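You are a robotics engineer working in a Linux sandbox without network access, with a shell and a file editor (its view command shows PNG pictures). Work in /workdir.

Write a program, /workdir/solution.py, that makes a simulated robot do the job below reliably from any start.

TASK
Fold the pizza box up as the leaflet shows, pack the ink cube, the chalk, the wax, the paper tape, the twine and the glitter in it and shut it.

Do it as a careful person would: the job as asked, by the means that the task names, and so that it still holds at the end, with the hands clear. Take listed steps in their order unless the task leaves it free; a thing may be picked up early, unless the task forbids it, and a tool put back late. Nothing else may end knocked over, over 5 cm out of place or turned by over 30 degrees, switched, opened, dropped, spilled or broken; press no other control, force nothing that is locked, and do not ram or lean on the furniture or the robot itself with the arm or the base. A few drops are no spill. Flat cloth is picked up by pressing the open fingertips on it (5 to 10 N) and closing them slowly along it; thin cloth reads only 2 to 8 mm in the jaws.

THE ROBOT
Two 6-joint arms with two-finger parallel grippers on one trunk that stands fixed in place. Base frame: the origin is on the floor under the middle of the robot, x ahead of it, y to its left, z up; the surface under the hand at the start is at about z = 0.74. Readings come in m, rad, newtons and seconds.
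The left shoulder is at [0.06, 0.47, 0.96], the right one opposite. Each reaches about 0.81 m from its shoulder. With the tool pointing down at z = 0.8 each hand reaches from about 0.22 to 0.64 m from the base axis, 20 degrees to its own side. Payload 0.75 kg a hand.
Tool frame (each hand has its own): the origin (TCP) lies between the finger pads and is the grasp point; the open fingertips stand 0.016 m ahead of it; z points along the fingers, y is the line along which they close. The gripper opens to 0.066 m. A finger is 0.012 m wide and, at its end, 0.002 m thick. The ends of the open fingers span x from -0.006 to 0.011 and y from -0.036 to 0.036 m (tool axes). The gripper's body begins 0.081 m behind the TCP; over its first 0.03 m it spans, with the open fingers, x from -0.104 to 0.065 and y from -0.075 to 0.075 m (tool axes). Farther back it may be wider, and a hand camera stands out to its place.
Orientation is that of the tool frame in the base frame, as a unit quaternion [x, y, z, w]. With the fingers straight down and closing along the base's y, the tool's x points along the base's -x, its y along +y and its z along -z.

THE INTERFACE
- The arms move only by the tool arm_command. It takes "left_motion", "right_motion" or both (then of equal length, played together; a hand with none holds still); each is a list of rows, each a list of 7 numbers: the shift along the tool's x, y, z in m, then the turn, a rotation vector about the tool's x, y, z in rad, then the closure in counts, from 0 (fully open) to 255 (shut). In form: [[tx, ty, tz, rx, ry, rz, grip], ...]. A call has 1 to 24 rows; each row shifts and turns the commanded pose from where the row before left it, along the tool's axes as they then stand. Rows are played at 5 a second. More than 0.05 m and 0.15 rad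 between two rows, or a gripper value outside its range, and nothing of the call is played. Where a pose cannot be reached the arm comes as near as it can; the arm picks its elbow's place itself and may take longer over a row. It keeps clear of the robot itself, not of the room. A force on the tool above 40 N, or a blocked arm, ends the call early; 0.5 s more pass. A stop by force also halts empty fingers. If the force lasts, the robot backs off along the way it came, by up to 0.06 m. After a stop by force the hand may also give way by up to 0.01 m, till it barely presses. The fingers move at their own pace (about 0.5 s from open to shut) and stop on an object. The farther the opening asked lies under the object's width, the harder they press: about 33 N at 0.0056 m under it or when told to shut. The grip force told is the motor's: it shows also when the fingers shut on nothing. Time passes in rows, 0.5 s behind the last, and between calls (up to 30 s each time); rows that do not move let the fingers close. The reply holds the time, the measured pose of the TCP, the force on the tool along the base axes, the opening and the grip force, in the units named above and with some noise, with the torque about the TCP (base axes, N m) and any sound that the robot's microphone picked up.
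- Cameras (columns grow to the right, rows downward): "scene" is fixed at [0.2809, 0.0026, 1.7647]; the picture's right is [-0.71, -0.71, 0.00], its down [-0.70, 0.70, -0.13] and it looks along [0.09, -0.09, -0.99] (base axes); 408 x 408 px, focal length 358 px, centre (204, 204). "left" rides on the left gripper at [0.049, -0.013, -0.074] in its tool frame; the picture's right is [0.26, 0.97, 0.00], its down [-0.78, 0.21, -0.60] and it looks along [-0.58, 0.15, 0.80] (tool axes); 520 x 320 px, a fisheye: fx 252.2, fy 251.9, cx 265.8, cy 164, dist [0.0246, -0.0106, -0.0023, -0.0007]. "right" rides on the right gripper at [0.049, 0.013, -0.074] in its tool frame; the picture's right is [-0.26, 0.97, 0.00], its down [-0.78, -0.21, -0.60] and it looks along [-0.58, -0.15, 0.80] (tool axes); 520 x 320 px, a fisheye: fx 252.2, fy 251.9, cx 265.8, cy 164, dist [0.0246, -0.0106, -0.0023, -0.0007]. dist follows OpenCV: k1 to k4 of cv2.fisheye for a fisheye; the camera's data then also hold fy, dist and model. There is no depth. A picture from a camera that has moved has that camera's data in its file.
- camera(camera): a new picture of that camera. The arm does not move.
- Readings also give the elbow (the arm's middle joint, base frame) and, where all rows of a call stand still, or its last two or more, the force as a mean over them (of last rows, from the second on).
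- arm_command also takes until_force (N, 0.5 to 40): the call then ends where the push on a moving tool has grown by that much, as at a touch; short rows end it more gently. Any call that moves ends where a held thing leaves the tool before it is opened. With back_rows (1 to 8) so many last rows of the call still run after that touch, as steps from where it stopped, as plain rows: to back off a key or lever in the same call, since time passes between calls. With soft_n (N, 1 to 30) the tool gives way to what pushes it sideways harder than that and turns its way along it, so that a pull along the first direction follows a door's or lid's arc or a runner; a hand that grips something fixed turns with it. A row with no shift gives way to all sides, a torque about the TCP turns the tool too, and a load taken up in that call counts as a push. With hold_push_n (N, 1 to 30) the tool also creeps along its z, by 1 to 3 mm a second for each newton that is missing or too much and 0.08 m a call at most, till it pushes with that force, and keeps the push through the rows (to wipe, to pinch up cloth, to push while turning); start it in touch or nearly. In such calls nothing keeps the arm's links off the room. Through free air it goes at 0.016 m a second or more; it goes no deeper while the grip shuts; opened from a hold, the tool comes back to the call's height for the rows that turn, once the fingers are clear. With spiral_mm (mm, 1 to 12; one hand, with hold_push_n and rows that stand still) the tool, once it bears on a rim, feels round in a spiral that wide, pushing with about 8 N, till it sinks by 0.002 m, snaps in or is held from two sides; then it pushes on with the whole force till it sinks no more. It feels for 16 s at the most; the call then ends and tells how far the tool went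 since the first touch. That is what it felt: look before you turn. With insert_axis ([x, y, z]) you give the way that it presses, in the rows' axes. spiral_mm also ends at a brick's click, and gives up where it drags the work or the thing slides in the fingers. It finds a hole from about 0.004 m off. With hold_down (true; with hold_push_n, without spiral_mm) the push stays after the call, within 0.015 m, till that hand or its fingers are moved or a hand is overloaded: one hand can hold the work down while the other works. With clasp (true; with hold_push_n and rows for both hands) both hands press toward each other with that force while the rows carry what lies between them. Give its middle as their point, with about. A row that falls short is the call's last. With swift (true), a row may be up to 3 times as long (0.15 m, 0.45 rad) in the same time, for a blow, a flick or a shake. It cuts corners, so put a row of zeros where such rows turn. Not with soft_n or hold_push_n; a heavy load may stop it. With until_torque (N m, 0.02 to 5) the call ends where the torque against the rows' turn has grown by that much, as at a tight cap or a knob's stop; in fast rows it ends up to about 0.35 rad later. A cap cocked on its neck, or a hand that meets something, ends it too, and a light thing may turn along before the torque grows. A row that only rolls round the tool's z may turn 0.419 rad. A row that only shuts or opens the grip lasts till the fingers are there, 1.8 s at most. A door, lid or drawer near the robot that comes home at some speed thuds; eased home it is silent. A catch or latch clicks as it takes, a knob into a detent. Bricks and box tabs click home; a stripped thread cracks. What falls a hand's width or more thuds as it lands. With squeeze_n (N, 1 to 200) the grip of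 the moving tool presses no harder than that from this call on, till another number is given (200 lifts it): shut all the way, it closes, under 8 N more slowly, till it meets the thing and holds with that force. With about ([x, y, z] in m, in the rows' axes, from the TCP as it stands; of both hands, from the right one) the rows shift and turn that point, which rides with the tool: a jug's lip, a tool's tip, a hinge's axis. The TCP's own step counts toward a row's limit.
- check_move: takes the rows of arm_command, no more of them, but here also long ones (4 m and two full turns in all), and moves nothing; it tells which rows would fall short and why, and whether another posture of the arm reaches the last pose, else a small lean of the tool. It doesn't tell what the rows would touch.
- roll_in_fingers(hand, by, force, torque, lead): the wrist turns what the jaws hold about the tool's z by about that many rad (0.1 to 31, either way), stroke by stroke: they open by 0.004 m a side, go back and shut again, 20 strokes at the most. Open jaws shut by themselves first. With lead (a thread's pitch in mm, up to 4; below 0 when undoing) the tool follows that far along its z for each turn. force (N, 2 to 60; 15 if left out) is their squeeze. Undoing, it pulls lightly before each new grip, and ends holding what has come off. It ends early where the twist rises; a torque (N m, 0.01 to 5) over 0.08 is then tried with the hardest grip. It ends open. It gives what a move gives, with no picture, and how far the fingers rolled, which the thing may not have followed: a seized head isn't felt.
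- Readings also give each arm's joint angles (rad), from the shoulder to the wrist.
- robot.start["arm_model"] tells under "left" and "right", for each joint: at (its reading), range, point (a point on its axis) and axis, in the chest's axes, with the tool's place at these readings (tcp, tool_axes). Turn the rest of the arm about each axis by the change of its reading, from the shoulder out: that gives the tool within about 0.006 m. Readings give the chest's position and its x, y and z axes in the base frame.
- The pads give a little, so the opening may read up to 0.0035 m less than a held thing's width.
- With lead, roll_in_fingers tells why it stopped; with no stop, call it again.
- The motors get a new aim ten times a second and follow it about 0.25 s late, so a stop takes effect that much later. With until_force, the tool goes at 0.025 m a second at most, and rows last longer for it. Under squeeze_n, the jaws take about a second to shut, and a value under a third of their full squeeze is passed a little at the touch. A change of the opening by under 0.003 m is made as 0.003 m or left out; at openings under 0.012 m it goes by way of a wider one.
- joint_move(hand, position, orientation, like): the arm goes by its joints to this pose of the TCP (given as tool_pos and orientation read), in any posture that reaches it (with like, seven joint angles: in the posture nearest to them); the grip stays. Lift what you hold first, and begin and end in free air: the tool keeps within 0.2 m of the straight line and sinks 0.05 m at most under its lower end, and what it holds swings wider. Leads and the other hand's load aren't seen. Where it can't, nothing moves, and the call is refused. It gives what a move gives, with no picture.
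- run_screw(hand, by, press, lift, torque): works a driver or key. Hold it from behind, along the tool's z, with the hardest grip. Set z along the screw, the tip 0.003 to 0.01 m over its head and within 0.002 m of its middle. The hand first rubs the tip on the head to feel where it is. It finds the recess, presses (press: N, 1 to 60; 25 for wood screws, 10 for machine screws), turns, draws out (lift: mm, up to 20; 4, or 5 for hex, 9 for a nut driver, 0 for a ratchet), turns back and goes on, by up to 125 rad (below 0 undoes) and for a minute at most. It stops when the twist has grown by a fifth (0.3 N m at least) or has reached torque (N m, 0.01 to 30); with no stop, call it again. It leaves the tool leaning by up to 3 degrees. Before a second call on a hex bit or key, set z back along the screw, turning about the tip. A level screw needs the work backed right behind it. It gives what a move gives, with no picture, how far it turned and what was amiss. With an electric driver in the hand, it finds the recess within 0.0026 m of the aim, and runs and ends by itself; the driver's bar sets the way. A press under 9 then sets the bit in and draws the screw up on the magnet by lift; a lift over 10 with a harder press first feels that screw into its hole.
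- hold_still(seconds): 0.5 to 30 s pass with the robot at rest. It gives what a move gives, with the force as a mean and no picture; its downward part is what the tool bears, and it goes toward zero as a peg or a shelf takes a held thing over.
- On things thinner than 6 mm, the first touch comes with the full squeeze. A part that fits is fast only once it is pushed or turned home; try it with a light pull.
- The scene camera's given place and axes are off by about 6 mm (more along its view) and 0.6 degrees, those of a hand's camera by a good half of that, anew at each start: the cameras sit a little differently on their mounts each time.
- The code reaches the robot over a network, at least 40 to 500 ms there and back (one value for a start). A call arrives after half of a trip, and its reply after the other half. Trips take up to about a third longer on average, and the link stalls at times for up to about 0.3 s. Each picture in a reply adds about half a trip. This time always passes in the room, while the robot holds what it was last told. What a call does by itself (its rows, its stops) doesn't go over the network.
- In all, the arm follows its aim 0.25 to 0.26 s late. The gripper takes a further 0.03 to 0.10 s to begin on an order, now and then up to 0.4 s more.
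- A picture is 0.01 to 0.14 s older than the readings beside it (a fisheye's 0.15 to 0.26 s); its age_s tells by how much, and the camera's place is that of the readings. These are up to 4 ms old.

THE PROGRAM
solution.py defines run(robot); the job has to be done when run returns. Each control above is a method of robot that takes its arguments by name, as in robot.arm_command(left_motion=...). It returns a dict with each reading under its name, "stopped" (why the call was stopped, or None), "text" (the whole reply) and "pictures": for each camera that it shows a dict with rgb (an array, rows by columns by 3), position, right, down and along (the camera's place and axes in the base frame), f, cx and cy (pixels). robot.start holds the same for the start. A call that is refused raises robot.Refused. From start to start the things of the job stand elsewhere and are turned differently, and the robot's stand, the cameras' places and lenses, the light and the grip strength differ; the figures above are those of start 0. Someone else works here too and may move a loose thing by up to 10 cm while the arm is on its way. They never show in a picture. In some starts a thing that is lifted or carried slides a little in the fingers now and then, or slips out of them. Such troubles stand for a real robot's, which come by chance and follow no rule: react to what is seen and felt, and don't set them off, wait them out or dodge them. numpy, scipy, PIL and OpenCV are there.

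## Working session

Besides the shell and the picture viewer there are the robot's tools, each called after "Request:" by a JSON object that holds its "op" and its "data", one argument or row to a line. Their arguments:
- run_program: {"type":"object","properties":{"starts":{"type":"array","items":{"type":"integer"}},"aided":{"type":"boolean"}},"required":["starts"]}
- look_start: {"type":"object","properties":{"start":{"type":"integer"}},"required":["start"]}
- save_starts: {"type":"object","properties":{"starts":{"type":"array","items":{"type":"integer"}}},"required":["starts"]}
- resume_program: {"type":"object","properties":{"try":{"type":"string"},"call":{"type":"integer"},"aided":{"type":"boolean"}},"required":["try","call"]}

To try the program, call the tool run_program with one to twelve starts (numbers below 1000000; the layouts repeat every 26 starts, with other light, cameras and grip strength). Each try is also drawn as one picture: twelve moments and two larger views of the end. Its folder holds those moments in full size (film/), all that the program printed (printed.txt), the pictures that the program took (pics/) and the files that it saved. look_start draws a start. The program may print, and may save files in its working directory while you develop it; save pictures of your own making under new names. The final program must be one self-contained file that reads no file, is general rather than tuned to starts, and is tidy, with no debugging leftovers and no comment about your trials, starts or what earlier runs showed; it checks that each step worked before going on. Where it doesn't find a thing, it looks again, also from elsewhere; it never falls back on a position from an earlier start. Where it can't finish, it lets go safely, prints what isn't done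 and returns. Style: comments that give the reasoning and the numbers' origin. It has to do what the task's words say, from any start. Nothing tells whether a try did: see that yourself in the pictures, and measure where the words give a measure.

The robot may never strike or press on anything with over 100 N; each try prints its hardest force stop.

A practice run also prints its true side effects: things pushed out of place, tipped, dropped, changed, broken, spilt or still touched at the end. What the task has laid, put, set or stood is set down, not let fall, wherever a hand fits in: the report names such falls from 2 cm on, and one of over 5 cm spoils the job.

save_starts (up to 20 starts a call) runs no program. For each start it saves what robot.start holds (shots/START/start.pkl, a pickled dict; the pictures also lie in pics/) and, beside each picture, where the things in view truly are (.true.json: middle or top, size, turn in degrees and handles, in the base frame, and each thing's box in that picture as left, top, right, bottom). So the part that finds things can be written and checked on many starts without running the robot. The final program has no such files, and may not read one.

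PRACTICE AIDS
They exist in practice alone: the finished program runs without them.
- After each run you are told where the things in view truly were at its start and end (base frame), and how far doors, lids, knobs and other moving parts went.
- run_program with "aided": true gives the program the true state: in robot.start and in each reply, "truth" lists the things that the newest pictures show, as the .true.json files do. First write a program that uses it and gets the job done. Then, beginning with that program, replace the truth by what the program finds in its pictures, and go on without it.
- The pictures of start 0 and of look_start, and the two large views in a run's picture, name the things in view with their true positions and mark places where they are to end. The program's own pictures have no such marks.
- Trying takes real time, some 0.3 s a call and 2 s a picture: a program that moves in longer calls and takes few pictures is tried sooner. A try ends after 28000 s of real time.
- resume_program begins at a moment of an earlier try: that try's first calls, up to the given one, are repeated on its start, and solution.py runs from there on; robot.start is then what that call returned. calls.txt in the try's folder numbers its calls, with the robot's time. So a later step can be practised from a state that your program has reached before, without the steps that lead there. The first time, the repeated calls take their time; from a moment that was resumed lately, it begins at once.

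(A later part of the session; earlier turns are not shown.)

```bash
cd /workdir; cat src/25_hull.py src/30_box.py src/50_hands.py
```

```text
# ---------------------------------------------------------------- room

# The gripper's outline (mm; h is the height behind the fingertips), felt out with check_move at the base plate.
FINGER_H = np.array([0.0, 16, 36, 56, 66, 90]) * MM
FINGER_THICK = np.array([2.0, 8.5, 16.5, 24, 25.5, 28.5]) * MM
FINGER_FRONT = np.array([5.2, 8.5, 11.5, 17.5, 24.5, 28.5]) * MM
FINGER_BACK = np.array([5.2, 10.5, 18, 25.5, 29, 30]) * MM
# Rail, motor and wrist, hand camera, and the block on the tool's back: lowest and highest corner (x, y, h).
BODY = np.array([[(-32, -75, 92), (32, 75, 130)], [(-36, -36, 100), (36, 36, 250)],
                 [(25, -28, 88), (62, 28, 135)], [(-119, -26, 110), (-30, 26, 175)]]) * MM
BODY_POINTS = np.vstack([block(low, high, 0.035) for low, high in BODY])
FOREARM = 0.04
# The base plate overhangs the table; the robot refuses to come nearer to it than this.
PLATE_X, PLATE_Z = 0.176, 0.837
PLATE_EDGE = np.array([(PLATE_X, y, PLATE_Z) for y in np.arange(-0.5, 0.5, 0.008)])
FLIP = np.array([1, 1, -1])


@lru_cache(maxsize=200)
def finger_points(width, height=FINGER_H[-1], count=10):
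    """Points on the fingers' edges up to this height behind their tips (tool axes, from the middle of the tips)."""
    h = np.linspace(0, height, count)
    xs = (np.interp(h, FINGER_H, FINGER_FRONT), -np.interp(h, FINGER_H, FINGER_BACK))
    ys = (width / 2 + 0 * h, width / 2 + np.interp(h, FINGER_H, FINGER_THICK))
    return np.vstack([np.c_[x, side * y, -h] for x, y, side in product(xs, ys, (1, -1))])


def hand_points(aim):
    return aim.p + np.vstack([finger_points(aim.width), BODY_POINTS * FLIP]) @ aim.R.T


def arm_points(arm, aims):
    """Points on the hand and the forearm at these aims."""
    joints = arm.chain.links(arm.solve(aims)[0])[2]
    ring = np.vstack([np.eye(3), -np.eye(3)]) * FOREARM
    forearm = [j[4] + (j[2] - j[4]) * s + ring for j in joints for s in np.linspace(0, 0.6, 6)]
    return np.vstack([hand_points(aim) for aim in aims] + forearm)


def hand_gap(aim, points):
    """About how far the nearest of the points stays from the hand; below 0 inside it."""
    local = (points - aim.p) @ aim.R * FLIP
    x, y, h = local.T
    local = local[(np.abs(x + 0.03) < 0.125) & (np.abs(y) < 0.11) & (np.abs(h - 0.125) < 0.16)].T
    if not local.size:
        return 0.035
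    x, y, h = local[0], np.abs(local[1]) - aim.width / 2, local[2]
    finger = np.max([x - np.interp(h, FINGER_H, FINGER_FRONT), -x - np.interp(h, FINGER_H, FINGER_BACK),
                     -y, y - np.interp(h, FINGER_H, FINGER_THICK), -h, h - FINGER_H[-1]], 0)
    body = np.maximum(BODY[:, 0, :, None] - local, local - BODY[:, 1, :, None]).max(1)
    return min(finger.min(), body.min(), 0.035)


NO_ROOM = 3.0


def tight(share):
    """The cost of having only this share of the room that is wanted."""
    return np.maximum(0.0, 1 - share) ** 2 + 2 * (share < 0)


def crowding(arm, aims, obstacles, limit=np.inf):
    """How tight it gets for an arm along the aims: 0 with all the room it wants, NO_ROOM or more where it would touch
    or not reach. The reckoning ends early once the limit is passed."""
    postures, room = arm.solve(aims)
    if room < 0:
        return np.inf
    own = np.array([hand_points(aim) for aim in aims])
    cost = tight(room / 0.015) + tight((own[:, -len(BODY_POINTS):, 2].min() - TABLE_Z) / 0.02)
    for obstacle in obstacles:
        if cost < limit:
            cost += obstacle.cost(aims, own)
    if cost < limit:
        joints = arm.chain.links(postures)[2]
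        cost += sum(obstacle.forearm_cost(joints[:, 4], joints[:, 2]) for obstacle in obstacles)
    if cost < limit and (own[..., ::2] - [PLATE_X, PLATE_Z]).max(-1).min() < 0.07:
        # The robot keeps its commands clear of itself: off the true pose by the joints' offsets and by any push.
        told = postures - arm.offset + [arm.chain.give(q, aim.push) for q, aim in zip(postures, aims)]
        told = [Aim(p, R, aim.width) for p, R, aim in zip(*arm.chain.links(told)[:2], aims)]
        cost += tight(min(min(hand_gap(aim, PLATE_EDGE), np.max(hand_points(aim)[:, ::2] - [PLATE_X, PLATE_Z], 1).min())
                          for aim in told) / 0.008)
    return cost


class Obstacle:
    """Points that a hand and its forearm are to stay clear of: by `wanted` if they can, and by `least` at any rate."""

    def __init__(self, points, wanted, least=0.0):
        self.points, self.wanted, self.least = points, wanted, least
        self.low, self.high = points.min(0, initial=np.inf) - wanted, points.max(0, initial=-np.inf) + wanted
        self.tall = points[points[:, 2] > TABLE_Z + 0.06][::3]

    def price(self, gap):
        return tight((gap - self.least) / (self.wanted - self.least))

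    def cost(self, aims, own):
        """For a hand at these aims, where it has the points `own`."""
        near = ((own.max(1) > self.low) & (own.min(1) < self.high)).all(1)
        return self.price(min((hand_gap(aim, self.points) for aim, look in zip(aims, near) if look), default=np.inf))

    def forearm_cost(self, wrists, elbows):
        to, bone = self.tall[:, None] - wrists, elbows - wrists
        along = np.clip((to * bone).sum(-1) / (bone * bone).sum(-1), 0, 1)
        return self.price(np.linalg.norm(to - along[..., None] * bone, axis=-1).min(initial=np.inf) - FOREARM)


def arm_obstacle(arm, aims):
    return Obstacle(arm_points(arm, aims), 0.028, 0.005)


def roomiest(arm, options, obstacles, limit=NO_ROOM):
    """The total cost and the aims of the best of some pairs (price, aims); no aims if none stays under the limit."""
    return (cheapest(options, lambda aims, left: crowding(arm, aims, obstacles, left), 1, limit) + [(np.inf, None)])[0]


def cheapest(options, cost, count=1, limit=NO_ROOM):
    """The best few (total, option) of pairs (price, option), where cost(option, limit) >= 0 adds to the price."""
    best = []
    for price, option in sorted(options, key=lambda pair: pair[0]):
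        if price >= limit:
            break
        total = price + cost(option, limit - price)
        if total < limit:
            best = sorted(best + [(total, option)], key=lambda pair: pair[0])[:count]
            limit = best[-1][0] if len(best) == count else limit
    return best


# ---------------------------------------------------------------- the box

# The blank in its own frame (mm): origin in the middle of the floor panel, x toward the lid, y to the left.
# Measured from pictures of the flat blank. "+" is the left part of a pair, "-" the right one.
CARD = 3 * MM
HALF_X, HALF_Y, WALL = 69.0, 86.5, 39.0


def _both(half):
    return half + _mirror(half)


def _mirror(outline):
    return [(x, -y) for x, y in outline[::-1]]


def _panels():
    """Name: (parent, a point of the crease, its axis, outline)."""
    panels = {"floor": (None, None, None, _both([(-69, 86.5), (69, 86.5)])),
              "front": ("floor", (-69, 0), (0, 1), _both([(-108, 86), (-69, 86)])),
              "top": ("front", (-108, 0), (0, 1), _both([(-115, 84), (-108, 84)])),
              "inner": ("top", (-115, 0), (0, 1),
                        _both([(-152, 31), (-155, 33), (-155, 63), (-152, 65), (-152, 81), (-115, 84)])),
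              "back": ("floor", (69, 0), (0, -1), _both([(69, 86), (108, 86)])),
              "lid": ("back", (108, 0), (0, -1), _both([(108, 82.5), (237, 82.5)])),
              "flap": ("lid", (237, 0), (0, -1), _both([(237, 76), (268, 66)]))}
    for sign, mark, shape in ((1, "+", list), (-1, "-", _mirror)):
        panels["side" + mark] = ("floor", (0, sign * 86.5), (sign, 0),
                                 shape([(-65.5, 86.5), (65.5, 86.5), (65.5, 125.5), (-65.5, 125.5)]))
        panels["front ear" + mark] = ("side" + mark, (-65.5, 0), (0, 1),
                                      shape([(-65.5, 90), (-65.5, 124), (-94, 124), (-116, 114), (-116, 90)]))
        panels["back ear" + mark] = ("side" + mark, (65.5, 0), (0, -1),
                                     shape([(65.5, 90), (112.5, 90), (112.5, 114), (93, 124), (65.5, 124)]))
        panels["wing" + mark] = ("lid", (0, sign * 82.5), (sign, 0),
                                 shape([(115, 82.5), (230, 82.5), (218, 113.5), (150, 113.5), (131, 102), (120, 92)]))
    return panels


PANELS = _panels()
NAMES = list(PANELS)
CREASES = NAMES[1:]


def panel_frames(angles):
    """Where each panel lies in the box frame (z = 0 in the middle of the floor's card) at these crease angles."""
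    frames = {"floor": (np.eye(3), np.zeros(3))}
    for name in CREASES:
        parent, point, axis, _ = PANELS[name]
        r = turn(np.radians(angles[name]) * np.array([*axis, 0.0]))
        c = np.array([*point, 0.0]) * MM
        R, t = frames[parent]
        frames[name] = (R @ r, t + R @ (c - r @ c))
    return frames


def _along_outline(name, step, phase):
    """Points on a panel's outline and the outline's direction there."""
    corners = np.array([(*c, 0.0) for c in PANELS[name][3]])
    points, ways = [], []
    for a, b in zip(corners, np.roll(corners, -1, 0)):
        count = max(1, int(np.linalg.norm(b - a) / step))
        for s in (np.arange(count) + phase) / count:
            points.append((a + (b - a) * s) * MM)
            ways.append(unit(b - a))
    return np.array(points), np.array(ways)


def _over_face(name):
    """Points all over a panel."""
    corners = np.float32(PANELS[name][3])
    grid = product(*(np.arange(a, b, 10) for a, b in zip(corners.min(0), corners.max(0))))
    inside = [(x * MM, y * MM, 0) for x, y in grid if depth_in(name, (x, y)) > 4]
    return np.vstack([_along_outline(name, 5, 0.0)[0], np.reshape(inside, (-1, 3))])


def depth_in(name, point):
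    """How far (mm) a point of the flat blank lies inside a panel."""
    return cv2.pointPolygonTest(np.float32(PANELS[name][3]), (float(point[0]), float(point[1])), True)


def _planes(name):
    """Eight planes (outward normal, offset, pink) that bound a panel's card. Faces and creases are pink, cuts are not."""
    corners = cv2.convexHull(np.float32(PANELS[name][3]))[:, 0]
    planes = [(0, 0, 1, CARD / 2, True), (0, 0, -1, CARD / 2, True)]
    for a, b in zip(corners, np.roll(corners, -1, 0)):
        out = unit([b[1] - a[1], a[0] - b[0]])
        planes.append((*out, 0, out @ a * MM, any(depth_in(other, (a + b) / 2 + out) > 0 for other in NAMES)))
    return planes + planes[:1] * (8 - len(planes))


def carried_by(name):
    """A panel and all that hang on it."""
    return [name] + [part for child in CREASES if PANELS[child][0] == name for part in carried_by(child)]


FACES = {name: _over_face(name) for name in NAMES}
RINGS = {name: _along_outline(name, 10, 0.0)[0] for name in NAMES}
PLANES = np.array([_planes(name) for name in NAMES], float)
# Points on the rims of both faces of every panel, the rim's direction there, and the panel's number.
RIM_POINTS, RIM_WAYS, RIM_PANEL = map(np.array, zip(*[
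    (point + [0, 0, z], way, i) for i, name in enumerate(NAMES)
    for point, way in zip(*_along_outline(name, 4, 0.5)) for z in (CARD / 2, -CARD / 2)]))


class Box:
    """The box as it is believed to lie: pose of its floor and crease angles in degrees."""

    def __init__(self, origin, axes, angles):
        self.origin, self.axes, self.angles = origin, axes, angles
        frames = panel_frames(angles)
        self.turns = np.array([axes @ frames[name][0] for name in NAMES])
        self.shifts = np.array([axes @ frames[name][1] + origin for name in NAMES])

    def place(self, points, panels):
        """Points of the flat blank, each on its panel, in the base frame."""
        return np.einsum("nij,nj->ni", self.turns[panels], points) + self.shifts[panels]

    def on(self, name, points):
        i = NAMES.index(name)
        return np.asarray(points) @ self.turns[i].T + self.shifts[i]

    def bent(self, changes):
        return Box(self.origin, self.axes, {**self.angles, **changes})

    def slid(self, move):
        """The box shifted by move[:2] and turned about its origin by move[2] degrees."""
        return Box(self.origin + [*move[:2], 0], about(UP, move[2]) @ self.axes, self.angles)

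    def carry(self, aims, to):
        """Aims that were made for this pose of the box, for another."""
        R = to.axes @ self.axes.T
        return [aim._replace(p=to.origin + R @ (aim.p - self.origin), R=R @ aim.R) for aim in aims]

    def shows_pink(self, eye, rays):
        """Whether the first thing that each ray from the eye meets of the box is pink."""
        normals = np.einsum("pij,pkj->pki", self.turns, PLANES[..., :3])
        inside = PLANES[..., 3] - np.einsum("pki,pi->pk", normals, eye - self.shifts)
        rates = np.float32(normals.transpose(1, 0, 2)) @ np.float32(rays.T) + np.float32(1e-12)
        lengths = np.float32(inside.T[..., None]) / rates
        entries = np.where(rates < 0, lengths, 0)
        near = entries.max(0)
        near[near >= np.where(rates > 0, lengths, np.inf).min(0)] = np.inf
        panel, ray = near.argmin(0), np.arange(len(rays))
        return np.isfinite(near[panel, ray]) & (PLANES[panel, entries[:, panel, ray].argmax(0), 4] > 0)

    def standing(self, names=NAMES):
        """Points on these panels that stand off the table."""
        points = np.vstack([self.on(name, FACES[name]) for name in names])
        return points[points[:, 2] > TABLE_Z + 2 * CARD]

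    def at(self, x, y, z):
        """A point given in mm in the box frame, z counted from the table."""
        return self.origin + self.axes @ np.array([x * MM, y * MM, z * MM - CARD / 2])

    def local(self, p):
        return ((np.asarray(p) - self.origin) @ self.axes + [0, 0, CARD / 2]) / MM

    @property
    def yaw(self):
        return np.degrees(np.arctan2(self.axes[1, 0], self.axes[0, 0]))


class Crease:
    """A crease's own axes: along it, out over its flap as that lay flat, and up from the panel it hangs on."""

    def __init__(self, box, name):
        parent, point, axis, _ = PANELS[name]
        frame = box.turns[NAMES.index(parent)]
        self.origin = box.on(parent, np.array([*point, 0]) * MM)
        self.axis, self.along, self.up = frame @ [*axis, 0], frame @ np.abs([*axis, 0]), frame[:, 2]
        self.out = np.cross(self.up, self.axis)

    def way(self, degrees):
        return np.cos(np.radians(degrees)) * self.out + np.sin(np.radians(degrees)) * self.up

    def face(self, station, radius, degrees):
        """A point on the flap's outer face (mm along the crease and away from it) at this angle."""
        return self.origin + (station * self.along + radius * self.way(degrees)) * MM + self.way(degrees - 90) * CARD / 2

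    def angle(self, point):
        """The flap's angle when its outer face passes through the point."""
        u, v = (point - self.origin) @ self.out, (point - self.origin) @ self.up
        return wrap(np.degrees(np.arctan2(v, u) + np.arcsin(min(1, CARD / 2 / np.hypot(u, v)))) - 90) + 90


# ---------------------------------------------------------------- moving

def line(start, end, step=0.03):
    """Aims on the straight way from one aim to another, the last included."""
    rotation = turn_of(end.R @ start.R.T)
    count = int(max(np.linalg.norm(end.p - start.p) / step, np.linalg.norm(rotation) / 0.12)) + 1
    return [Aim(start.p + (end.p - start.p) * s, turn(rotation * s) @ start.R,
                start.width + (end.width - start.width) * s, end.push) for s in np.arange(1, count + 1) / count]


def swing(arm, start, end):
    """Aims on the way that turns each joint evenly from one aim to another."""
    (a, b), _ = arm.chain.solve(np.array([start.p, end.p]), np.array([start.R, end.R]))
    count = int(np.abs(b - a).max() / 0.11) + 1
    places, axes, _, _ = arm.chain.links(np.linspace(a, b, count + 1)[1:])
    return [Aim(p, R, end.width) for p, R in zip(places, axes)]


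def raised(aim, height):
    return Aim(aim.p + UP * height, aim.R, aim.width)


def backed(aim, distance):
    return Aim(aim.p - aim.R[:, 2] * distance, aim.R, aim.width)


def staying(push):
    """The aim of a hand that stays where it is and only changes its push."""
    return Aim(None, None, None, push)


def through(aims, step=0.03):
    """Aims on the straight ways from each of these aims to the next."""
    return [aim for start, end in zip(aims, aims[1:]) for aim in line(start, end, step)]


class Hands:
    """Both arms and the robot that moves them."""

    def __init__(self, robot):
        self.robot = robot
        self.arms = {name: Arm(name, robot.start) for name in ("left", "right")}
        self.left, self.right = self.arms["left"], self.arms["right"]
        self.heard = ""

    def other(self, arm):
        return self.right if arm is self.left else self.left

    def take(self, reply):
        for arm in self.arms.values():
            arm.read(reply)
        self.heard += reply.get("heard") or ""
        return reply

    def jump(self, arm, aim):
        """Go to an aim in free air by the robot's own planner. This also sets the command to a known pose."""
        arm.restart(arm.solve([aim])[0][0] - arm.offset)
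        at, axes, _, _ = arm.chain.links(arm.command, np.zeros(3))
        self.take(self.robot.joint_move(hand=arm.name, position=at.tolist(),
                                        orientation=Rotation.from_matrix(axes).as_quat().tolist(),
                                        like=np.insert(arm.command, 2, 0.0).tolist()))
        arm.in_step = True

    def follow(self, paths, rest=0, **options):
        """Play a list of aims for one or both arms together, one a row, then `rest` rows that stand still."""
        commands = {arm: arm.commands(aims) for arm, aims in paths.items()}
        rows = {arm: [] for arm in paths}
        for i in range(max(map(len, commands.values())) + rest):
            due = {arm: c[min(i, len(c) - 1)] for arm, c in commands.items()}
            sizes = [np.linalg.norm(arm.step(q), axis=1) / [0.045, 0.135] for arm, (q, _) in due.items()]
            for left in range(int(np.max(sizes)) + 1, 0, -1):
                for arm, (q, width) in due.items():
                    rows[arm].append(arm.row(arm.command + (q - arm.command) / left, width))
        for i in range(0, max(map(len, rows.values())), 24):
            motions = {arm.name + "_motion": r[i:i + 24] for arm, r in rows.items()}
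            reply = self.take(self.robot.arm_command(**motions, **options))
            for arm in paths:
                arm.in_step &= f"{arm.name} hand out of reach" not in reply["text"]
            if reply["stopped"]:
                # The robot has dropped both commands and starts anew from about where the hands are.
                for arm in self.arms.values():
                    arm.restart(arm.q)
                raise (Slipped if "left the tool" in reply["stopped"] else Failed)(reply["stopped"].split(";")[0])
        return reply

    def rub(self, paths, rest=0, **options):
        """Play aims along which card may come between the pads and leave them again. The robot takes that for a slip
        and ends the call, so the calls are kept short."""
        count = max(map(len, paths.values()))
        for i in range(0, count, 4):
            with suppress(Slipped):
                self.follow({arm: aims[i:i + 4] for arm, aims in paths.items()}, rest * (i + 4 >= count), **options)

    def move(self, arm, *aims, step=0.03, **options):
        """Go straight from aim to aim."""
        return self.follow({arm: through([arm.goal, *aims], step)}, **options)

    def wait(self, seconds):
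        self.take(self.robot.hold_still(seconds=seconds))

    def picture(self, camera):
        return self.robot.camera(camera=camera)["pictures"][camera]
```

```bash
cd /workdir; cat src/60_strokes.py src/70_job.py
```

```text
# ---------------------------------------------------------------- strokes

TIP_HALF = 5.2 * MM                  # half the width of a fingertip's edge
HOLD = -21.0 * UP                    # N; with less the push on an edge slides the box


def astride(crease, lean, sideways, flip):
    """Tool axes with one finger beyond the other as seen from the crease. The tips lean toward the crease by `lean`
    and along it by `sideways` degrees; `flip` (1 or -1) picks the side on which the camera rides."""
    y = flip * crease.out
    upright = np.array([np.cross(y, -crease.up), y, -crease.up]).T
    return about(crease.axis, -lean) @ about(crease.out, sideways) @ upright


def one_finger(crease, R, width, tip, outer=1, push=None):
    """The aim that puts the lowest part of the outer (1) or inner (-1) fingertip's pad at a point."""
    finger = R[:, 1] * np.sign(R[:, 1] @ crease.out) * outer * width / 2
    corner = -R[:, 0] * TIP_HALF * np.clip(R[:, 0] @ crease.up / 0.1, -1, 1)
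    return Aim(tip - finger - corner, R, width, push)


def holds(box, arm, spots):
    """Ways (price, aims) to press a panel down with the shut fingertips, at one of the spots (price, panel, x, y)."""
    options = []
    away = bearing(box.at(*spots[0][2:], 0) - arm.chain.shoulder)
    for lean, swerve, roll in product((15, 28, 42), (-35, 0, 35), (0, 90, -90, 180)):
        R = attitude(away + swerve, lean, away + swerve + roll)
        lowest = (finger_points(0.0) @ R.T)[:, 2].min()
        for price, panel, x, y in spots:
            aim = Aim(box.at(x, y, 3) - UP * lowest, R, 0.0, HOLD)
            options.append((price + abs(lean - 22) / 400 + abs(swerve) / 1000 + abs(roll) / 2000, [backed(aim, 0.06), aim]))
    return options


def on_flank(point, heading, lean, roll, inward, force):
    """Aims that press the flank of the shut fingers on the top of a wall. Fingertips would dig into the card."""
    R = attitude(heading, lean, heading + roll)
    flank = finger_points(0.0, 0.015, 2)[1::2] @ R.T
    aim = Aim(point - flank[np.argmin(flank @ (UP + 0.3 * inward))], R, 0.0, force * (0.15 * inward - UP))
    return [raised(aim, 0.02), aim]


def sweep(box, name, start, end):
    """Points of the card that stand off the table while a crease goes from one angle to another."""
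    return np.vstack([box.standing()] + [box.bent({name: a}).standing(carried_by(name)) for a in np.linspace(start, end, 5)])


class Stroke:
    """A way for one hand to bend the crease `name` to the angle `end`, touching only the panels `touches`.
    outline(box) gives a few aims that span the room it needs, the first of them in free air."""

    def __init__(self, arm, name, end, station=0, sideways=0, flip=1, price=0.0):
        """`station` is the hand's place along the crease (mm); for `sideways` and `flip` see astride."""
        self.arm, self.name, self.end, self.touches = arm, name, end, carried_by(name)
        self.station, self.sideways, self.flip, self.price = station, sideways, flip, price

    @classmethod
    def options(cls, arms, name, end, stations):
        return [cls(arm, name, end, station, sideways, flip, abs(sideways) / 150 + abs(station - stations[0]) / 300)
                for arm, station, sideways, flip in product(arms, stations, (0, -15, 15, -30, 30), (1, -1))]

    def helps(self, box, other):
        """For each job of the other hand: its options, the card that is in its way, the working hand's aims meanwhile."""
        spots = [spot for spot in self.hold_spots() if depth_in(spot[1], spot[2:]) >= 12]
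        return [(holds(box, other, spots), sweep(box, self.name, box.angles[self.name], self.end), self.outline(box))]


class FlapStroke(Stroke):
    """Raises a flap that lies on the table and bends it over, with the pad of one open finger. No fingertip gets under
    card that lies flat: the pad first lifts the cut edge by friction till the crease keeps a little of the bend."""

    LEAN = 6            # degrees; with 25 the edge slips off the pad
    LIFT = 22           # degrees; some 8 of them stay

    @property
    def length(self):
        """From the crease to the cut edge, in mm."""
        return WALL if self.name.startswith("side") else 31

    def hand(self, crease, degrees, tip, push):
        """The idle finger stays over the card; as the flap rises it can come in and make room for the other hand."""
        width = np.interp(degrees, [40, 80], [OPEN, 0.024])
        return one_finger(crease, astride(crease, self.LEAN, self.sideways, self.flip), width, tip, push=push)

    def on_edge(self, box, degrees, force=0.0, off=0.0):
        """The fingertip against the cut edge, or `off` metres clear of it, pushing toward the crease."""
        crease = Crease(box, self.name)
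        way = crease.way(degrees)
        return self.hand(crease, degrees, crease.face(self.station, self.length, degrees) + off * way, -force * way)

    def behind(self, box, degrees, force=0.0, off=0.0):
        """The finger behind the flap. Its edge slides up the pad as it rises; past upright the tip pushes its face."""
        crease = Crease(box, self.name)
        edge = crease.face(self.station, self.length, degrees)
        depth = min((0.27 * self.length + abs(self.sideways) / 15 * (degrees > 55)) * MM, edge[2] - TABLE_Z)
        inward = crease.way(max(degrees, 90) + 90)
        tip = edge - depth * crease.way(max(degrees, 90 - self.LEAN)) - off * inward
        return self.hand(crease, degrees, tip, force * inward)

    def tip(self, crease, now):
        return now.p - one_finger(crease, now.R, now.width, np.zeros(3)).p

    def bent(self, box, now):
        """The flap's angle by where the fingertip behind it has got to."""
        crease = Crease(box, self.name)
        return crease.angle(self.tip(crease, now))

    def lifted(self, box, now):
        """While lifting: the flap's angle by the fingertip's height, and how far (m) that has run on toward the crease."""
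        crease = Crease(box, self.name)
        tip = self.tip(crease, now) - crease.origin
        angle = np.arcsin(np.clip((tip @ crease.up + 0.0005) / (self.length * MM), -1, 1))
        return np.degrees(angle), self.length * MM * np.cos(angle) - tip @ crease.out

    def hold_spots(self):
        """Off the line of the push the box would turn, and far from the crease it would tip."""
        parent, point, axis, _ = PANELS[self.name]
        along, inward = np.abs(axis), np.array([axis[1], -axis[0]])
        return [(abs(aside) / 80 + (deep - 70) / 200, parent, *(point + (self.station + aside) * along + deep * inward))
                for aside in (0, -20, 20) for deep in (75, 95, 115)]

    def outline(self, box):
        start = self.behind(box, box.angles[self.name], off=0.004)
        return [raised(start, 0.04), start] + [self.behind(box, a) for a in np.linspace(45, self.end, 4)]


class EarStroke(Stroke):
    """Pinches an ear and turns it about its crease. A mere push would tip the limp side over instead, till the ear's
    corner digs into the floor."""

    RADIUS, HEIGHT = 35, 23              # mm of the fingertips from the ear's crease and from the side's

    def __init__(self, arm, name, end, upright, flip):
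        """The side is kept at `upright` degrees meanwhile: the more it leans out, the farther the hand reaches."""
        super().__init__(arm, name, end, flip=flip, price=(86 - upright) / 40)
        self.upright, self.side, self.sign = upright, PANELS[name][0], 1 if name[-1] == "+" else -1
        self.touches = [name, self.side]

    @classmethod
    def options(cls, arms, name, end):
        return [cls(arm, name, end, upright, flip) for arm, upright, flip in product(arms, (86, 78, 70), (1, -1))]

    def aim(self, box, degrees, width=0.0, upright=None):
        crease = Crease(box.bent({self.side: upright or self.upright}), self.name)
        y, z = self.flip * crease.way(degrees + 90), -self.sign * crease.along
        tip = crease.origin + (self.RADIUS * crease.way(degrees) - (HALF_Y + self.HEIGHT) * z) * MM
        return Aim(tip, np.array([np.cross(y, z), y, z]).T, width)

    def hold_spots(self):
        return [(abs(x) / 300 + y / 500, "floor", x, -self.sign * y) for x in (0, -25, 25) for y in (5, 35)]

    def outline(self, box):
        start = self.aim(box, box.angles[self.name], OPEN)
        return ([raised(start, 0.04), start._replace(width=0.04)] + [self.aim(box, a) for a in np.linspace(30, self.end, 5)]
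                + [self.last(box)])

    def last(self, box):
        """A crease stays anywhere within some 8 degrees of its rest, so the side is left as upright as it will stay."""
        return self.aim(box, 90, upright=89)


class FrontStroke(FlapStroke):
    """Raises the front wall by the inner wall's edge. Of the three creases in a row the one that is bent furthest
    first gives for good. That has to be the wall top's, so the finger keeps low and pushes the edge inward."""

    LIFT, length = 25, 83
    # The front wall's angle, the bend above it, how far the tip is below the edge (mm), and the push (N).
    BREAK = np.array([(2, 2, 4, 9), (8, 14, 4, 10), (12, 28, 4, 11), (12, 55, 7, 7.5)])
    # Then the finger takes a deeper hold and follows the wall's own arc. With a bend over 90 only the top would give.
    RAISE = np.array([(2, 35, 20, 4), (16, 58, 20, 5), (45, 60, 20, 5), (85, 60, 20, 5)])

    def against(self, box, wall, bend, depth, force=0.0, off=0.0):
        crease = Crease(box, "front")
        edge = Crease(box.bent({"front": wall}), "top").face(self.station, 44, bend)
        depth = min((depth + abs(self.sideways) / 15) * MM, edge[2] - TABLE_Z)
        inward = crease.way(max(wall + bend, 90) + 90)
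        tip = edge - depth * crease.way(max(wall + bend, 90 - self.LEAN)) - off * inward
        width = np.interp(wall + bend, [40, 100], [OPEN, 0.036])
        return one_finger(crease, astride(crease, self.LEAN, self.sideways, self.flip), width, tip, push=force * inward)

    def outline(self, box):
        start = self.against(box, *self.BREAK[0], off=0.005)
        return [raised(start, 0.04), start] + [self.against(box, *node) for node in self.RAISE[1:]]


class RollStroke(Stroke):
    """Rolls the wall top and the inner wall over. One fingertip bends them while the other comes down outside the
    front wall, so that in the end the doubled wall stands between the pads. The other hand then presses its ridge."""

    # Angles of front wall, wall top and inner wall; the fingertip's distance from the inner wall's crease and the
    # outer pad's gap to the wall (mm); the push (N) across the inner wall.
    PATH = np.array([(86, 52, 10, 25, 12, 4),        # upright first, or the inner wall would drag the ears in
                     (88, 55, 30, 26, 10, 6),
                     (89, 48, 65, 26, 7, 7.5),       # the inner wall breaks over the ears and sweeps them back
                     (89, 52, 88, 26, 5, 3)])
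    LATCH = 31                                       # N at the most; the tabs click at about 27
    SHUT = (90, 60, 120, 26, 0)

    @classmethod
    def options(cls, arms):
        strokes = [cls(arm, "front", 90, station * arm.side, sideways * arm.side, flip, abs(sideways - 15) / 100 + (55 - station) / 200)
                   for arm, station, sideways, flip in product(arms, (45, 55), (5, 15, 25), (1, -1))]
        for stroke in strokes:
            stroke.touches += ["front ear+", "front ear-"]
        return strokes

    def aim(self, box, wall, top, bend, radius, gap, force=0.0, off=0.0):
        crease, inner = Crease(box, "front"), Crease(box.bent({"front": wall, "top": top}), "inner")
        outward, total = inner.way(bend - 90), wall + top + bend
        # Leaning, the outer finger reaches lower than the inner one.
        R = astride(crease, np.interp(total, [100, 150, 200, 245], [5, 25, 25, 0]), self.sideways, self.flip)
        tip = inner.face(self.station, radius, bend) + (off + np.interp(total, [150, 200], [0.002, 0])) * outward
        # The outer pad meets the wall at its upper corner or with its tip.
        corner, jaws, normal = crease.face(self.station, WALL, wall) - tip, self.flip * R[:, 1], crease.way(wall - 90)
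        width = max(corner @ jaws, corner @ normal / (jaws @ normal)) + gap * MM
        width = np.clip(width * np.interp(total, [115, 145], [0, 1]), 0, OPEN)
        return one_finger(crease, R, width, tip, outer=-1, push=-force * outward)

    def start(self, box):
        return *(box.angles[name] for name in carried_by("front")), 25, 12, 0

    def hold_spots(self):
        return [(abs(y - self.station) / 300 + x / 300, "floor", x, y) for x in (10, 35) for y in range(-60, 61, 30)]

    def helps(self, box, other):
        presses = [(y / 500 + (60 - lean) / 100 + abs(across - 50) / 300,
                    on_flank(box.at(-63, y * other.side, 45.5), box.yaw - (90 - across) * other.side, lean, roll, box.axes[:, 0], self.LATCH))
                   for y, lean, across, roll in product((20, 35, 50), (50, 55, 60), (35, 50, 65), (90, -90))]
        return super().helps(box, other) + [(presses, box.standing(carried_by("back")), [self.aim(box, *self.SHUT)])]

    def outline(self, box):
        start = self.aim(box, *self.start(box), off=0.016)
        return [raised(start, 0.04), start] + [self.aim(box, *node) for node in (*self.PATH[[0, 2]], self.SHUT)]


class BackStroke(Stroke):
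    """Raises the back wall, with the lid in line with it, by pinching a wing. The wing turns between the pads."""

    HEIGHT, OVERLAP = 22, 9                        # mm: the pivot off the lid, and the tips beyond it

    @classmethod
    def options(cls, arms, end):
        return [cls(arm, "back", end, 160, lean, flip, lean / 200) for arm, lean, flip in product(arms, (0, 15, 30), (1, -1))]

    def aim(self, box, degrees, width=0.0):
        bent, wing = box.bent({"back": degrees}), "wing" + self.arm.mark
        crease = Crease(bent, wing)
        pivot = crease.origin + (self.station * crease.along + self.HEIGHT * crease.way(bent.angles[wing])) * MM
        R = astride(Crease(box.bent({"back": 0}), wing), 0, 0, self.flip)
        R = about(Crease(box, "back").axis, np.interp(degrees, [0, 90], [self.sideways, 44])) @ R
        return Aim(pivot + R[:, 2] * self.OVERLAP * MM, R, width)

    def hold_spots(self):
        return [(abs(x - 10) / 300 + y / 300, "floor", x, -self.arm.side * y) for x in (-20, 0, 20) for y in (25, 45)]

    def outline(self, box):
        start = self.aim(box, box.angles["back"], 0.03)
        return [raised(start._replace(width=OPEN), 0.04), start] + [self.aim(box, a) for a in np.linspace(30, self.end, 4)]


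class LidStroke(Stroke):
    """Pushes the lid shut from behind with the far finger, while the near one tucks the flap in. The other hand holds
    the box down by a side wall at first, and stands behind the back wall during the tuck."""

    LENGTH, DEPTH = 129, 25                        # mm: the lid, and the far fingertip below its edge
    BENT = 108                                     # degrees; from 100 on the flap's edge clears the inner wall
< truncated lines 269-407 >
...e
        states to try for creases that may lie far from the belief."""
        estimate, (picture, colours) = self.estimate, self.shoot(arm)
        loose = [name for crease in sought[0] for name in carried_by(crease)] if sought else []
        mean, cov, view, share = estimate.fit(arm.name, picture, colours, reach, [n for n in NAMES if n not in loose])
        if sought:
            box = estimate.box(mean)
            best = max(sought, key=lambda state: edge_score(view, box.bent(state), colours, NAMES))
            if edge_score(view, box.bent(best), colours, loose) < 6:
                return False
            estimate.expect(best, 3)
            mean, cov, view, share = estimate.fit(arm.name, picture, colours, reach)
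        if share > 0.5:
            estimate.believe(mean, cov)
        return share > 0.5

    def nearest_arm(self, point):
        return min(self.arms, key=lambda arm: np.linalg.norm(point - arm.chain.shoulder))

    def measure(self, sought, arm=None):
        """Find the angles of some creases: by a hand that is over them, else from other places."""
        if arm and self.look(arm, sought):
            return
        self.let_go()
        first = next(iter(sought[0]))
        middle = self.box.bent(sought[len(sought) // 2]).on(first, RINGS[first].mean(0))
        for roll in (0, 70, -70):
            self.turn_to(self.nearest_arm(middle), middle, 0.08, roll)
            if self.look(self.nearest_arm(middle), sought):
                return
        raise Failed(f"the {first} is not to be made out")

    def watch(self, turns_tried=range(-24, 25, 4)):
        """Find the box in a picture from the scene camera. Tells whether it is no longer where it was believed."""
        estimate, picture = self.estimate, self.hands.picture("scene")
        colours = Colours(picture)
        move, score, still = find_box(estimate.view("scene", picture), colours, self.box, turns_tried)
        moved = score > still + 0.1 and score > 0.3
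        if moved:
            estimate.loosen(0.02, 6, move)
            estimate.believe(*estimate.fit("scene", picture, colours, 5)[:2])
        return moved

    def survey(self):
        """With both hands out of the way, find all that is on the table."""
        for arm in self.arms:
            self.park(arm)
        self.watch(range(-60, 61, 3))
        estimate, picture = self.estimate, self.hands.picture("scene")
        colours = Colours(picture)
        mean, cov, view, share = estimate.fit("scene", picture, colours, 5)
        if share < 0.5:
            raise Failed("the box is not to be seen")
        estimate.believe(mean, cov)
        self.boards = find_boards(view, colours)
        self.leaflet = find_leaflet(view, colours, box_outlines(self.box) + self.boards) or self.leaflet
        for thing in THINGS:
            if not self.packed(thing):
                places = [(corners.mean(0), 0.14) for corners in self.boards]
                seen = max((find_thing(view, colours, thing, *place) for place in places), key=lambda s: s.score, default=None)
                if seen is None or seen.score < 0.3:
                    seen = find_thing(view, colours, thing, np.array([0.42, 0, TABLE_Z]), 0.5)
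                self.things[thing] = seen

    def packed(self, thing):
        """Whether a thing was last seen on the box's floor, clear of where the flap (x) and the wings (y) will go."""
        if thing not in self.things:
            return False
        seen = self.things[thing]
        rim = self.box.local(seen.foot + top_rim(thing)[0] @ about(UP, seen.yaw).T)
        return -52 < rim[:, 0].min() and rim[:, 0].max() < 64 and np.abs(rim[:, 1]).max() < 78

    def calibrate(self):
        """Learn each arm's errors from views of the flat blank, nearer and nearer and with the wrist turned."""
        for arm in self.arms:
            for x, distance, roll in ((30, 0.2, 0), (60, 0.14, 80), (-20, 0.11, -80), (20, 0.09, 0)):
                self.turn_to(arm, self.box.at(x, 50 * arm.side, 0), distance, roll)
                self.look(arm, reach=45)

    # -- holding the box down

    def hold(self, arm, aims):
        """Press the box down with the shut fingertips; the aims were made for the box as it is believed now."""
        box = self.box
        self.travel(arm, aims[0])
        self.look(arm)
        self.holder = arm
        self.press(arm, box.carry(aims, self.box)[-1])
        arm.way[:] = 0                   # from here on the joints' friction helps to hold the box, whichever way

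    def press(self, arm, aim):
        """Come down on something and push as the aim asks, counting from where the fingers truly meet it."""
        near, way = line(arm.goal, raised(aim, 0.006)), unit(aim.push)
        self.hands.follow({arm: near + line(near[-1], aim._replace(push=None), 0.003) + [aim._replace(push=f * way) for f in (3, 6)]})
        arm.wanted = arm.q.copy()
        self.hands.follow({arm: [staying(push) for push in np.linspace(6 * way, aim.push, 3)[1:]]})

    def braced(self, arm, aims):
        """Both hands' parts when one pushes on the box: the one that holds it down pushes back along the table."""
        pushes = [np.zeros(3) if aim.push is None else aim.push for aim in aims]
        return {arm: aims, self.holder: [staying(HOLD - 0.8 * push * [1, 1, 0]) for push in pushes]}

    def push(self, arm, aims):
        self.hands.follow(self.braced(arm, aims))

    def let_go(self):
        arm, self.holder = self.holder, None
        if arm:
            lifted = raised(arm.goal, 0.008)
            self.hands.follow({arm: [raised(arm.goal, 0.003), lifted] + line(lifted, backed(arm.goal, 0.06))})

    def withdraw(self):
        """After a mishap: ease all pushes, let go of any card and lift both hands straight out."""
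        self.holder = None
        for arm in self.arms:
            with suppress(Failed, self.hands.robot.Refused):
                here = arm.now._replace(width=min(OPEN, arm.opening + 0.012) if arm.opening > 0.001 else 0.0)
                if here.p[2] < TABLE_Z + 0.12:
                    self.hands.follow({arm: [here]}, rest=3, squeeze_n=200)
                    self.hands.move(arm, raised(backed(here, 0.02), 0.045), step=0.01)
        self.estimate.loosen(0.01, 5)
        self.estimate.unsettle([name for name in CREASES if self.box.angles[name] > 5], 4)


# ---------------------------------------------------------------- planning

Plan = namedtuple("Plan", "total stroke helps box")
# The slides that are weighed: along x and y, and the turn in degrees.
SLIDES = np.array(list(product(np.arange(-8, 9) * 0.015, np.arange(-7, 8) * 0.015, range(-40, 41, 8))))


def slid(points, box, moves):
    """Points that ride with the box, after each of these moves."""
    return (points - box.origin) @ turns(UP, np.radians(-moves[:, 2])) + (box.origin + moves * [1, 1, 0])[:, None]


def strain(arm, options, box, moves):
    """For each move of the box, the rough cost of an arm's best option (price, aims): by its reach and the base plate."""
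    best = np.full(len(moves), np.inf)
    for price, aims in options:
        wrists = slid(np.array([aim.p + aim.R @ arm.chain.wrist_in_tool for aim in aims]), box, moves)
        room = arm.chain.span - np.linalg.norm(wrists - arm.chain.shoulder, axis=-1).max(1)
        points = np.vstack([hand_points(aim) for aim in aims])
        low = points[points[:, 2] < PLATE_Z + 0.01]
        gap = slid(low[cv2.convexHull(np.float32(low[:, :2]), returnPoints=False)[:, 0]], box, moves)[..., 0].min(1) - PLATE_X
        best = np.minimum(best, price + tight(room / 0.03) + tight(gap / 0.02))
    return best


class Planner(Workshop):
    """Picks the stroke for each step, and slides the box to where both hands have room for it."""

    def plan(self, box, strokes):
        """The stroke, with the other hand's part in it, that leaves the most room with the box in this pose."""
        best, still = Plan(NO_ROOM, None, None, box), self.obstacles(box, strokes[0].touches)
        good = [pair for arm in self.arms for pair in cheapest([(s.price, s) for s in strokes if s.arm is arm],
                                                               lambda s, limit: crowding(arm, s.outline(box), still, limit), 3)]
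        for total, stroke in sorted(good, key=lambda pair: pair[0]):
            other, helps = self.hands.other(stroke.arm), []
            for options, card, working in stroke.helps(box, other) if total < best.total else []:
                obstacles = [arm_obstacle(stroke.arm, working), Obstacle(card, 0.008)] + still[:-1]
                more, aims = roomiest(other, options, obstacles, best.total - total)
                total, helps = total + more, helps + [aims]
            if total < best.total:
                best = Plan(total, stroke, helps, box)
        return best

    def gaps(self, box, moves):
        """For each move, the room (m) between the box's footprint and all beside it, the table's near edge included."""
        points = np.vstack(box_outlines(box))
        corners = np.float32(points[points[:, 2] < TABLE_Z + 0.03, :2])
        hull = cv2.approxPolyDP(cv2.convexHull(corners), 0.001, True)[:, 0]
        normals = np.array([unit([b[1] - a[1], a[0] - b[0]]) for a, b in zip(hull, np.roll(hull, -1, 0))])
        others = np.vstack([obstacle.points for obstacle in self.clutter()] + [PLATE_EDGE * [1, 1, 0] + [0.02, 0, TABLE_Z]])
        others = others[(others[:, 2] < TABLE_Z + 0.03) & (np.abs(box.local(others)[:, :2]) > [69, 86]).any(1)][::2]
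        seen_from_box = (others - box.origin - (moves * [1, 1, 0])[:, None]) @ turns(UP, np.radians(moves[:, 2])) + box.origin
        return (np.float32(seen_from_box[..., :2] @ normals.T) - (normals * hull).sum(1)).max(-1).min(-1)

    def grip_for(self, box, move):
        """The cost, the arm and the aim for pinching a side wall and sliding the box by a move."""
        best, lid = (NO_ROOM, None, None), Obstacle(box.standing(carried_by("back")), 0.008)
        for arm in self.arms:
            if box.angles["side" + arm.mark] > 65:
                options = [(price + lid.price(hand_gap(aim, lid.points)),
                            [raised(aim, 0.05), aim, *box.carry([aim, raised(aim, 0.05)], box.slid(move))])
                           for price, aim in side_grips(box, arm)]
                total, aims = roomiest(arm, options, self.clutter(), best[0])
                best = (total, arm, aims[1]) if aims else best
        return best

    def better_place(self, strokes, now):
        """The slide after which a step costs least, if that is under what it costs now."""
        box, rough = self.box, np.inf
        gaps, least = self.gaps(box, SLIDES), min(0.003, self.gaps(box, np.zeros((1, 3)))[0] - 0.002)
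        moves, gaps = SLIDES[gaps > least], gaps[gaps > least]
        for arm in {stroke.arm for stroke in strokes}:
            own, other = [s for s in strokes if s.arm is arm], self.hands.other(arm)
            helps = min(own, key=lambda s: s.price).helps(box, other)
            rough = np.minimum(rough, strain(arm, [(s.price, s.outline(box)) for s in own], box, moves)
                               + sum(strain(other, options[::max(1, len(options) // 40) | 1], box, moves) for options, _, _ in helps))
        # Square and midway between the arms, the box is more likely to suit the steps after this one, too.
        rough += (0.5 * tight((gaps - least) / (0.016 - least)) + np.abs(box.origin[1] + moves[:, 1]) + np.abs(box.yaw + moves[:, 2]) / 150
                  + 0.3 * np.linalg.norm(moves[:, :2], axis=1))
        best, tried = (now, None), []
        for move in moves[np.argsort(rough)[:300]]:
            if len(tried) >= (3 if best[0] < 1.5 else 8):
                break
            new = all((np.abs(move - old) > [0.02, 0.02, 10]).any() for old in tried)
            if new and self.gaps(box, np.outer(np.linspace(0, 1, 8), move)).min() > least:
                tried.append(move)
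                effort = 0.3 + 0.3 * self.grip_for(box, move)[0]
                total = self.plan(box.slid(move), strokes).total + effort if effort < 1.2 else np.inf
                best = (total, move) if total < best[0] else best
        return best[1]

    def slide(self, move):
        """Take the box by a side wall and slide it over the table."""
        hands, planned = self.hands, self.box
        _, arm, grip = self.grip_for(planned, move)
        self.park(hands.other(arm))
        self.arrive(arm, raised(grip._replace(width=OPEN), 0.05))
        box, end = self.box, planned.slid(move)
        grip, = planned.carry([grip], box)
        move = np.array([*(end.origin - box.origin)[:2], end.yaw - box.yaw])
        hands.move(arm, grip, step=0.015)
        hands.follow({arm: [grip._replace(width=0.0)]}, rest=4, squeeze_n=15)
        if arm.opening < 0.0005:
            raise Failed("the fingers missed the side wall")
        inside = [thing for thing in self.things if self.packed(thing)]
        steps = np.linspace(0, 1, 6 + int(max(np.linalg.norm(move[:2]) / 0.01, abs(move[2]) / 3)))
        hands.follow({arm: [box.carry([grip._replace(width=0.0)], box.slid(move * s))[0] for s in steps]})
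        self.estimate.loosen(0.005, 3, move)
        for thing in inside:
            seen = self.things[thing]
            self.things[thing] = seen._replace(foot=slid(seen.foot[None], box, move[None])[0, 0], yaw=seen.yaw + move[2])
        hands.follow({arm: [arm.goal._replace(width=0.03)]}, rest=2, squeeze_n=200)
        hands.move(arm, raised(arm.goal._replace(width=OPEN), 0.05), rest=1)
        self.look(arm)

    def arrive(self, arm, aim):
        """Go to where a hand starts work on the box, and make sure that the box is still there."""
        self.travel(arm, aim)
        if self.watch():
            raise Failed("the box has been moved")
        if not self.look(arm):
            raise Failed(f"the {arm.name} hand does not make out the box")

    def arrange(self, strokes):
        """The plan for a step, with the box slid to a better place if the room is scant here."""
        plan = self.plan(self.box, strokes)
        for _ in range(2):
            move = self.better_place(strokes, plan.total) if plan.total > 1.4 else None
            if move is None:
                break
            self.slide(move)
            plan = self.plan(self.box, strokes)
            if plan.total < 2:
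                break
        if plan.stroke is None:
            raise NoRoom("the hands have no room for it")
        return plan

    def get_ready(self, strokes):
        """Plan a step, hold the box down and bring the working hand over its start."""
        self.let_go()
        plan = self.arrange(strokes)
        arm = plan.stroke.arm
        self.park(arm)
        self.hold(self.hands.other(arm), plan.box.carry(plan.helps[0], self.box))
        self.arrive(arm, plan.stroke.outline(self.box)[0])
        return plan
```

```bash
cd /workdir; sed -n 262,320p src/60_strokes.py; sed -n 1,85p src/70_job.py
```

```text
class LidStroke(Stroke):
    """Pushes the lid shut from behind with the far finger, while the near one tucks the flap in. The other hand holds
    the box down by a side wall at first, and stands behind the back wall during the tuck."""

    LENGTH, DEPTH = 129, 25                        # mm: the lid, and the far fingertip below its edge
    BENT = 108                                     # degrees; from 100 on the flap's edge clears the inner wall
    RADIUS = 66 * np.tan(np.radians(BENT - 90)) - 2          # mm of the near fingertip below the flap's crease
    LOWERED, TUCKED = 66, 79                       # the lid's angles; at 75 the flap's edge is level with the wall top
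    # The tuck, as arguments of jig: the near pad closes in and bends the flap, the lid sinks, the pad lets go.
    TUCK = np.array([(LOWERED, 38, 0, 1.5), (LOWERED, 16, 1.5, 1.5), (LOWERED, 6, 3, 1.5), (LOWERED, 0, 5, 1), (LOWERED + 2, 0, 11, 1),
                     (74, 0, 11, 1.5), (TUCKED, 0, 11, 2.5), (TUCKED, 0, 4, 3), (TUCKED, 8, 0, 3)])

    def aim(self, box, wall, bend, force=0.0, off=0.0):
        """The far fingertip on the lid. The hand leans more and more, which keeps the near one above the flap."""
        crease, total = Crease(box, "back"), wall + bend
        edge = Crease(box.bent({"back": wall}), "lid").face(self.station, self.LENGTH, bend)
        inward = crease.way(max(total, 90) + 90)
        tip = edge - self.DEPTH * MM * crease.way(max(total, 84)) - off * inward
        R = astride(crease, np.interp(total, [110, 145], [6, 22]), self.sideways, self.flip)
        return one_finger(crease, R, OPEN, tip, push=force * inward)

    def jig(self, box, bend, short=0.0, along=0.0, down=1.0):
        """The far fingertip on the lid and the near pad flat on the bent flap, or `short` mm before it. Once the pad
        touches the flap's root it sets the flap's angle, however hard it pushes along the lid (N)."""
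        crease, bent = Crease(box, "back"), box.bent({"back": 90, "lid": bend})
        forward = crease.way(90 + bend)
        near = Crease(bent, "flap").face(self.station, self.RADIUS, self.BENT) + short * MM * forward
        R = astride(crease, 180 - bend - self.BENT, self.sideways, self.flip)
        return one_finger(crease, R, OPEN, near, outer=-1, push=down * crease.way(180 + bend) - along * forward)

    def helps(self, box, other):
        inward, behind = -other.side * box.axes[:, 1], box.axes[:, 0]
        downs = [((60 - lean) / 100 + abs(swerve) / 300,
                  on_flank(box.at(-25, other.side * 85, 40.5), bearing(inward) + swerve, lean, roll, inward, 14))
                 for lean, swerve, roll in product((50, 55, 60), (-30, -15, 0, 15, 30), (90, -90))]
        stops = []
        for lean, back in product((15, 30, 45), (0, 90, 180, 270)):
            R = attitude(bearing(inward), lean, box.yaw + back)
            nearest = (finger_points(0.0, 0.018, 2) @ R.T @ behind).min()
            stop = Aim(box.at(70.5, self.station, 26) - nearest * behind, R, 0.0)
            clear = stop._replace(p=stop.p + 0.012 * behind)
            stops.append((lean / 300, [raised(clear, 0.04), clear, stop]))
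        upright, outline = box.bent({"back": 90}), self.outline(box)
        return [(downs, np.vstack([upright.bent({"lid": a}).standing(self.touches) for a in (0, 15, 30, 45)]), outline[:5]),
                (stops, np.zeros((0, 3)), outline[5:])]

    def outline(self, box):
        start = self.aim(box, box.angles["back"], box.angles["lid"], off=0.015)
        return ([raised(start, 0.05), start] + [self.aim(box, 90, a) for a in (0, 22, 45, self.LOWERED)]
                + [self.jig(box, *self.TUCK[0]), self.jig(box, self.TUCKED)])


def side_grips(box, arm):
    """Ways (price, aim) to pinch the side wall that is nearer to an arm."""
    crease, angle = Crease(box, "side" + arm.mark), box.angles["side" + arm.mark]
    return [(abs(station) / 300 + abs(sideways) / 150,
             Aim(crease.origin + (station * crease.along + 24 * crease.way(angle)) * MM, astride(crease, 90 - angle, sideways, flip), 0.03))
            for station, sideways, flip in product((0, -30, 30), (0, -15, 15, -30, 30), (1, -1))]


# ---------------------------------------------------------------- looking and getting about

class Workshop:
    """What the robot knows of the table, how it finds that out, and how the hands get about."""

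    def __init__(self, robot):
        self.hands = Hands(robot)
        self.arms = list(self.hands.arms.values())
        self.estimate = Estimate(self.hands.arms)
        self.boards, self.leaflet, self.things = [], None, {}
        self.holder = None               # the arm that presses the box down

    @property
    def box(self):
        return self.estimate.box()

    def clutter(self, but=None):
        """All that stands beside the box and in it."""
        boards = [line_of(corners[i], corners[i - 1], 0.005) for corners in self.boards for i in range(4)]
        things = [seen.foot + share * top_rim(thing)[0] @ about(UP, seen.yaw).T + UP * thing.height * MM
                  for thing, seen in self.things.items() if thing is not but for share in (1, 0.5)]
        leaflet = []
        if self.leaflet:                 # it leans back by a quarter of its height or more, and is 0.3 m high
            foot = line_of(*self.leaflet, 0.012)
            leaflet = [foot + h * (UP + 0.25 * toward(bearing(foot[-1] - foot[0]) - 90)) for h in np.arange(0, 0.3, 0.012)]
        return [Obstacle(np.vstack(parts), *room) for parts, room in
                ((boards, (0.005, -0.002)), (things, (0.008, 0.0)), (leaflet, (0.016, 0.005))) if parts]

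    def obstacles(self, box, without=(), but=None):
        return self.clutter(but) + [Obstacle(box.standing([name for name in NAMES if name not in without]), 0.008)]

    def home(self, arm):
        """Over its own shoulder's side of the table, where it hides nothing from the scene camera."""
        return Aim(np.array([0.28, arm.side * 0.5, 0.95]), attitude(0, 0, 0), OPEN)

    def travel(self, arm, end):
        """Bring a hand through free air to an aim, clear of the box and of the other arm."""
        if not arm.in_step:
            with suppress(self.hands.robot.Refused):
                self.hands.jump(arm, arm.now)
        other, start = self.hands.other(arm), arm.goal
        obstacles = self.obstacles(self.box) + [arm_obstacle(other, [other.goal])]

        def route(height, by_home):
            stops = [raised(a, max(0, TABLE_Z + height - a.p[2])) for a in (start, end)]
            stops[1:1] = [self.home(arm)] * by_home
            middle = [aim for a, b in zip(stops, stops[1:]) for aim in swing(arm, a, b._replace(width=end.width))]
            return line(start, stops[0]) + middle + line(stops[-1], end)

        options = [(height + 0.3 * by_home, (height, by_home)) for height in (0, 0.08, 0.14, 0.22) for by_home in (0, 1)]
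        found = cheapest(options, lambda choice, limit: crowding(arm, route(*choice)[1::2], obstacles, limit))
        if not found:
            raise Failed(f"no free way for the {arm.name} hand")
        self.hands.follow({arm: route(*found[0][1])}, rest=1)
        if not arm.in_step or np.linalg.norm(arm.now.p - end.p) > 0.01:
            self.hands.jump(arm, end)
        self.estimate.drift(arm)

    def park(self, arm):
        if np.linalg.norm(arm.goal.p - self.home(arm).p) > 0.05:
            self.travel(arm, self.home(arm))

    def turn_to(self, arm, target, distance=0.1, roll=0):
        """Bring a hand's camera to where it shows the target beyond the open fingertips."""
        away, options = bearing(target - arm.chain.shoulder), []
        for lean, swerve, turned, more in product((10, 25, 40), (0, -30, 30), range(-180, 180, 45), (0, 0.04, 0.08)):
            R = attitude(away + swerve, lean, away + swerve + turned)
            aim = Aim(target - R @ [-0.25, 0, 1] * (distance + more), R, OPEN)
            options.append((abs(wrap(swerve + turned - roll)) / 200 + lean / 300 + abs(swerve) / 300 + 5 * more, [aim]))
        self.park(self.hands.other(arm))
        _, aims = roomiest(arm, options, self.clutter() + [Obstacle(self.box.standing(), 0.03, 0.012)])
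        if aims is None:
            raise Failed(f"the {arm.name} hand finds no place to look from")
        self.travel(arm, aims[0])

    def shoot(self, arm):
        """A picture from a hand that stands still, and its colours."""
        picture = self.hands.picture(arm.name)
        colours = Colours(picture)
        if arm.opening > OPEN - 0.001:
            self.estimate.see_fingers(arm.name, picture, colours)
        return picture, colours
```

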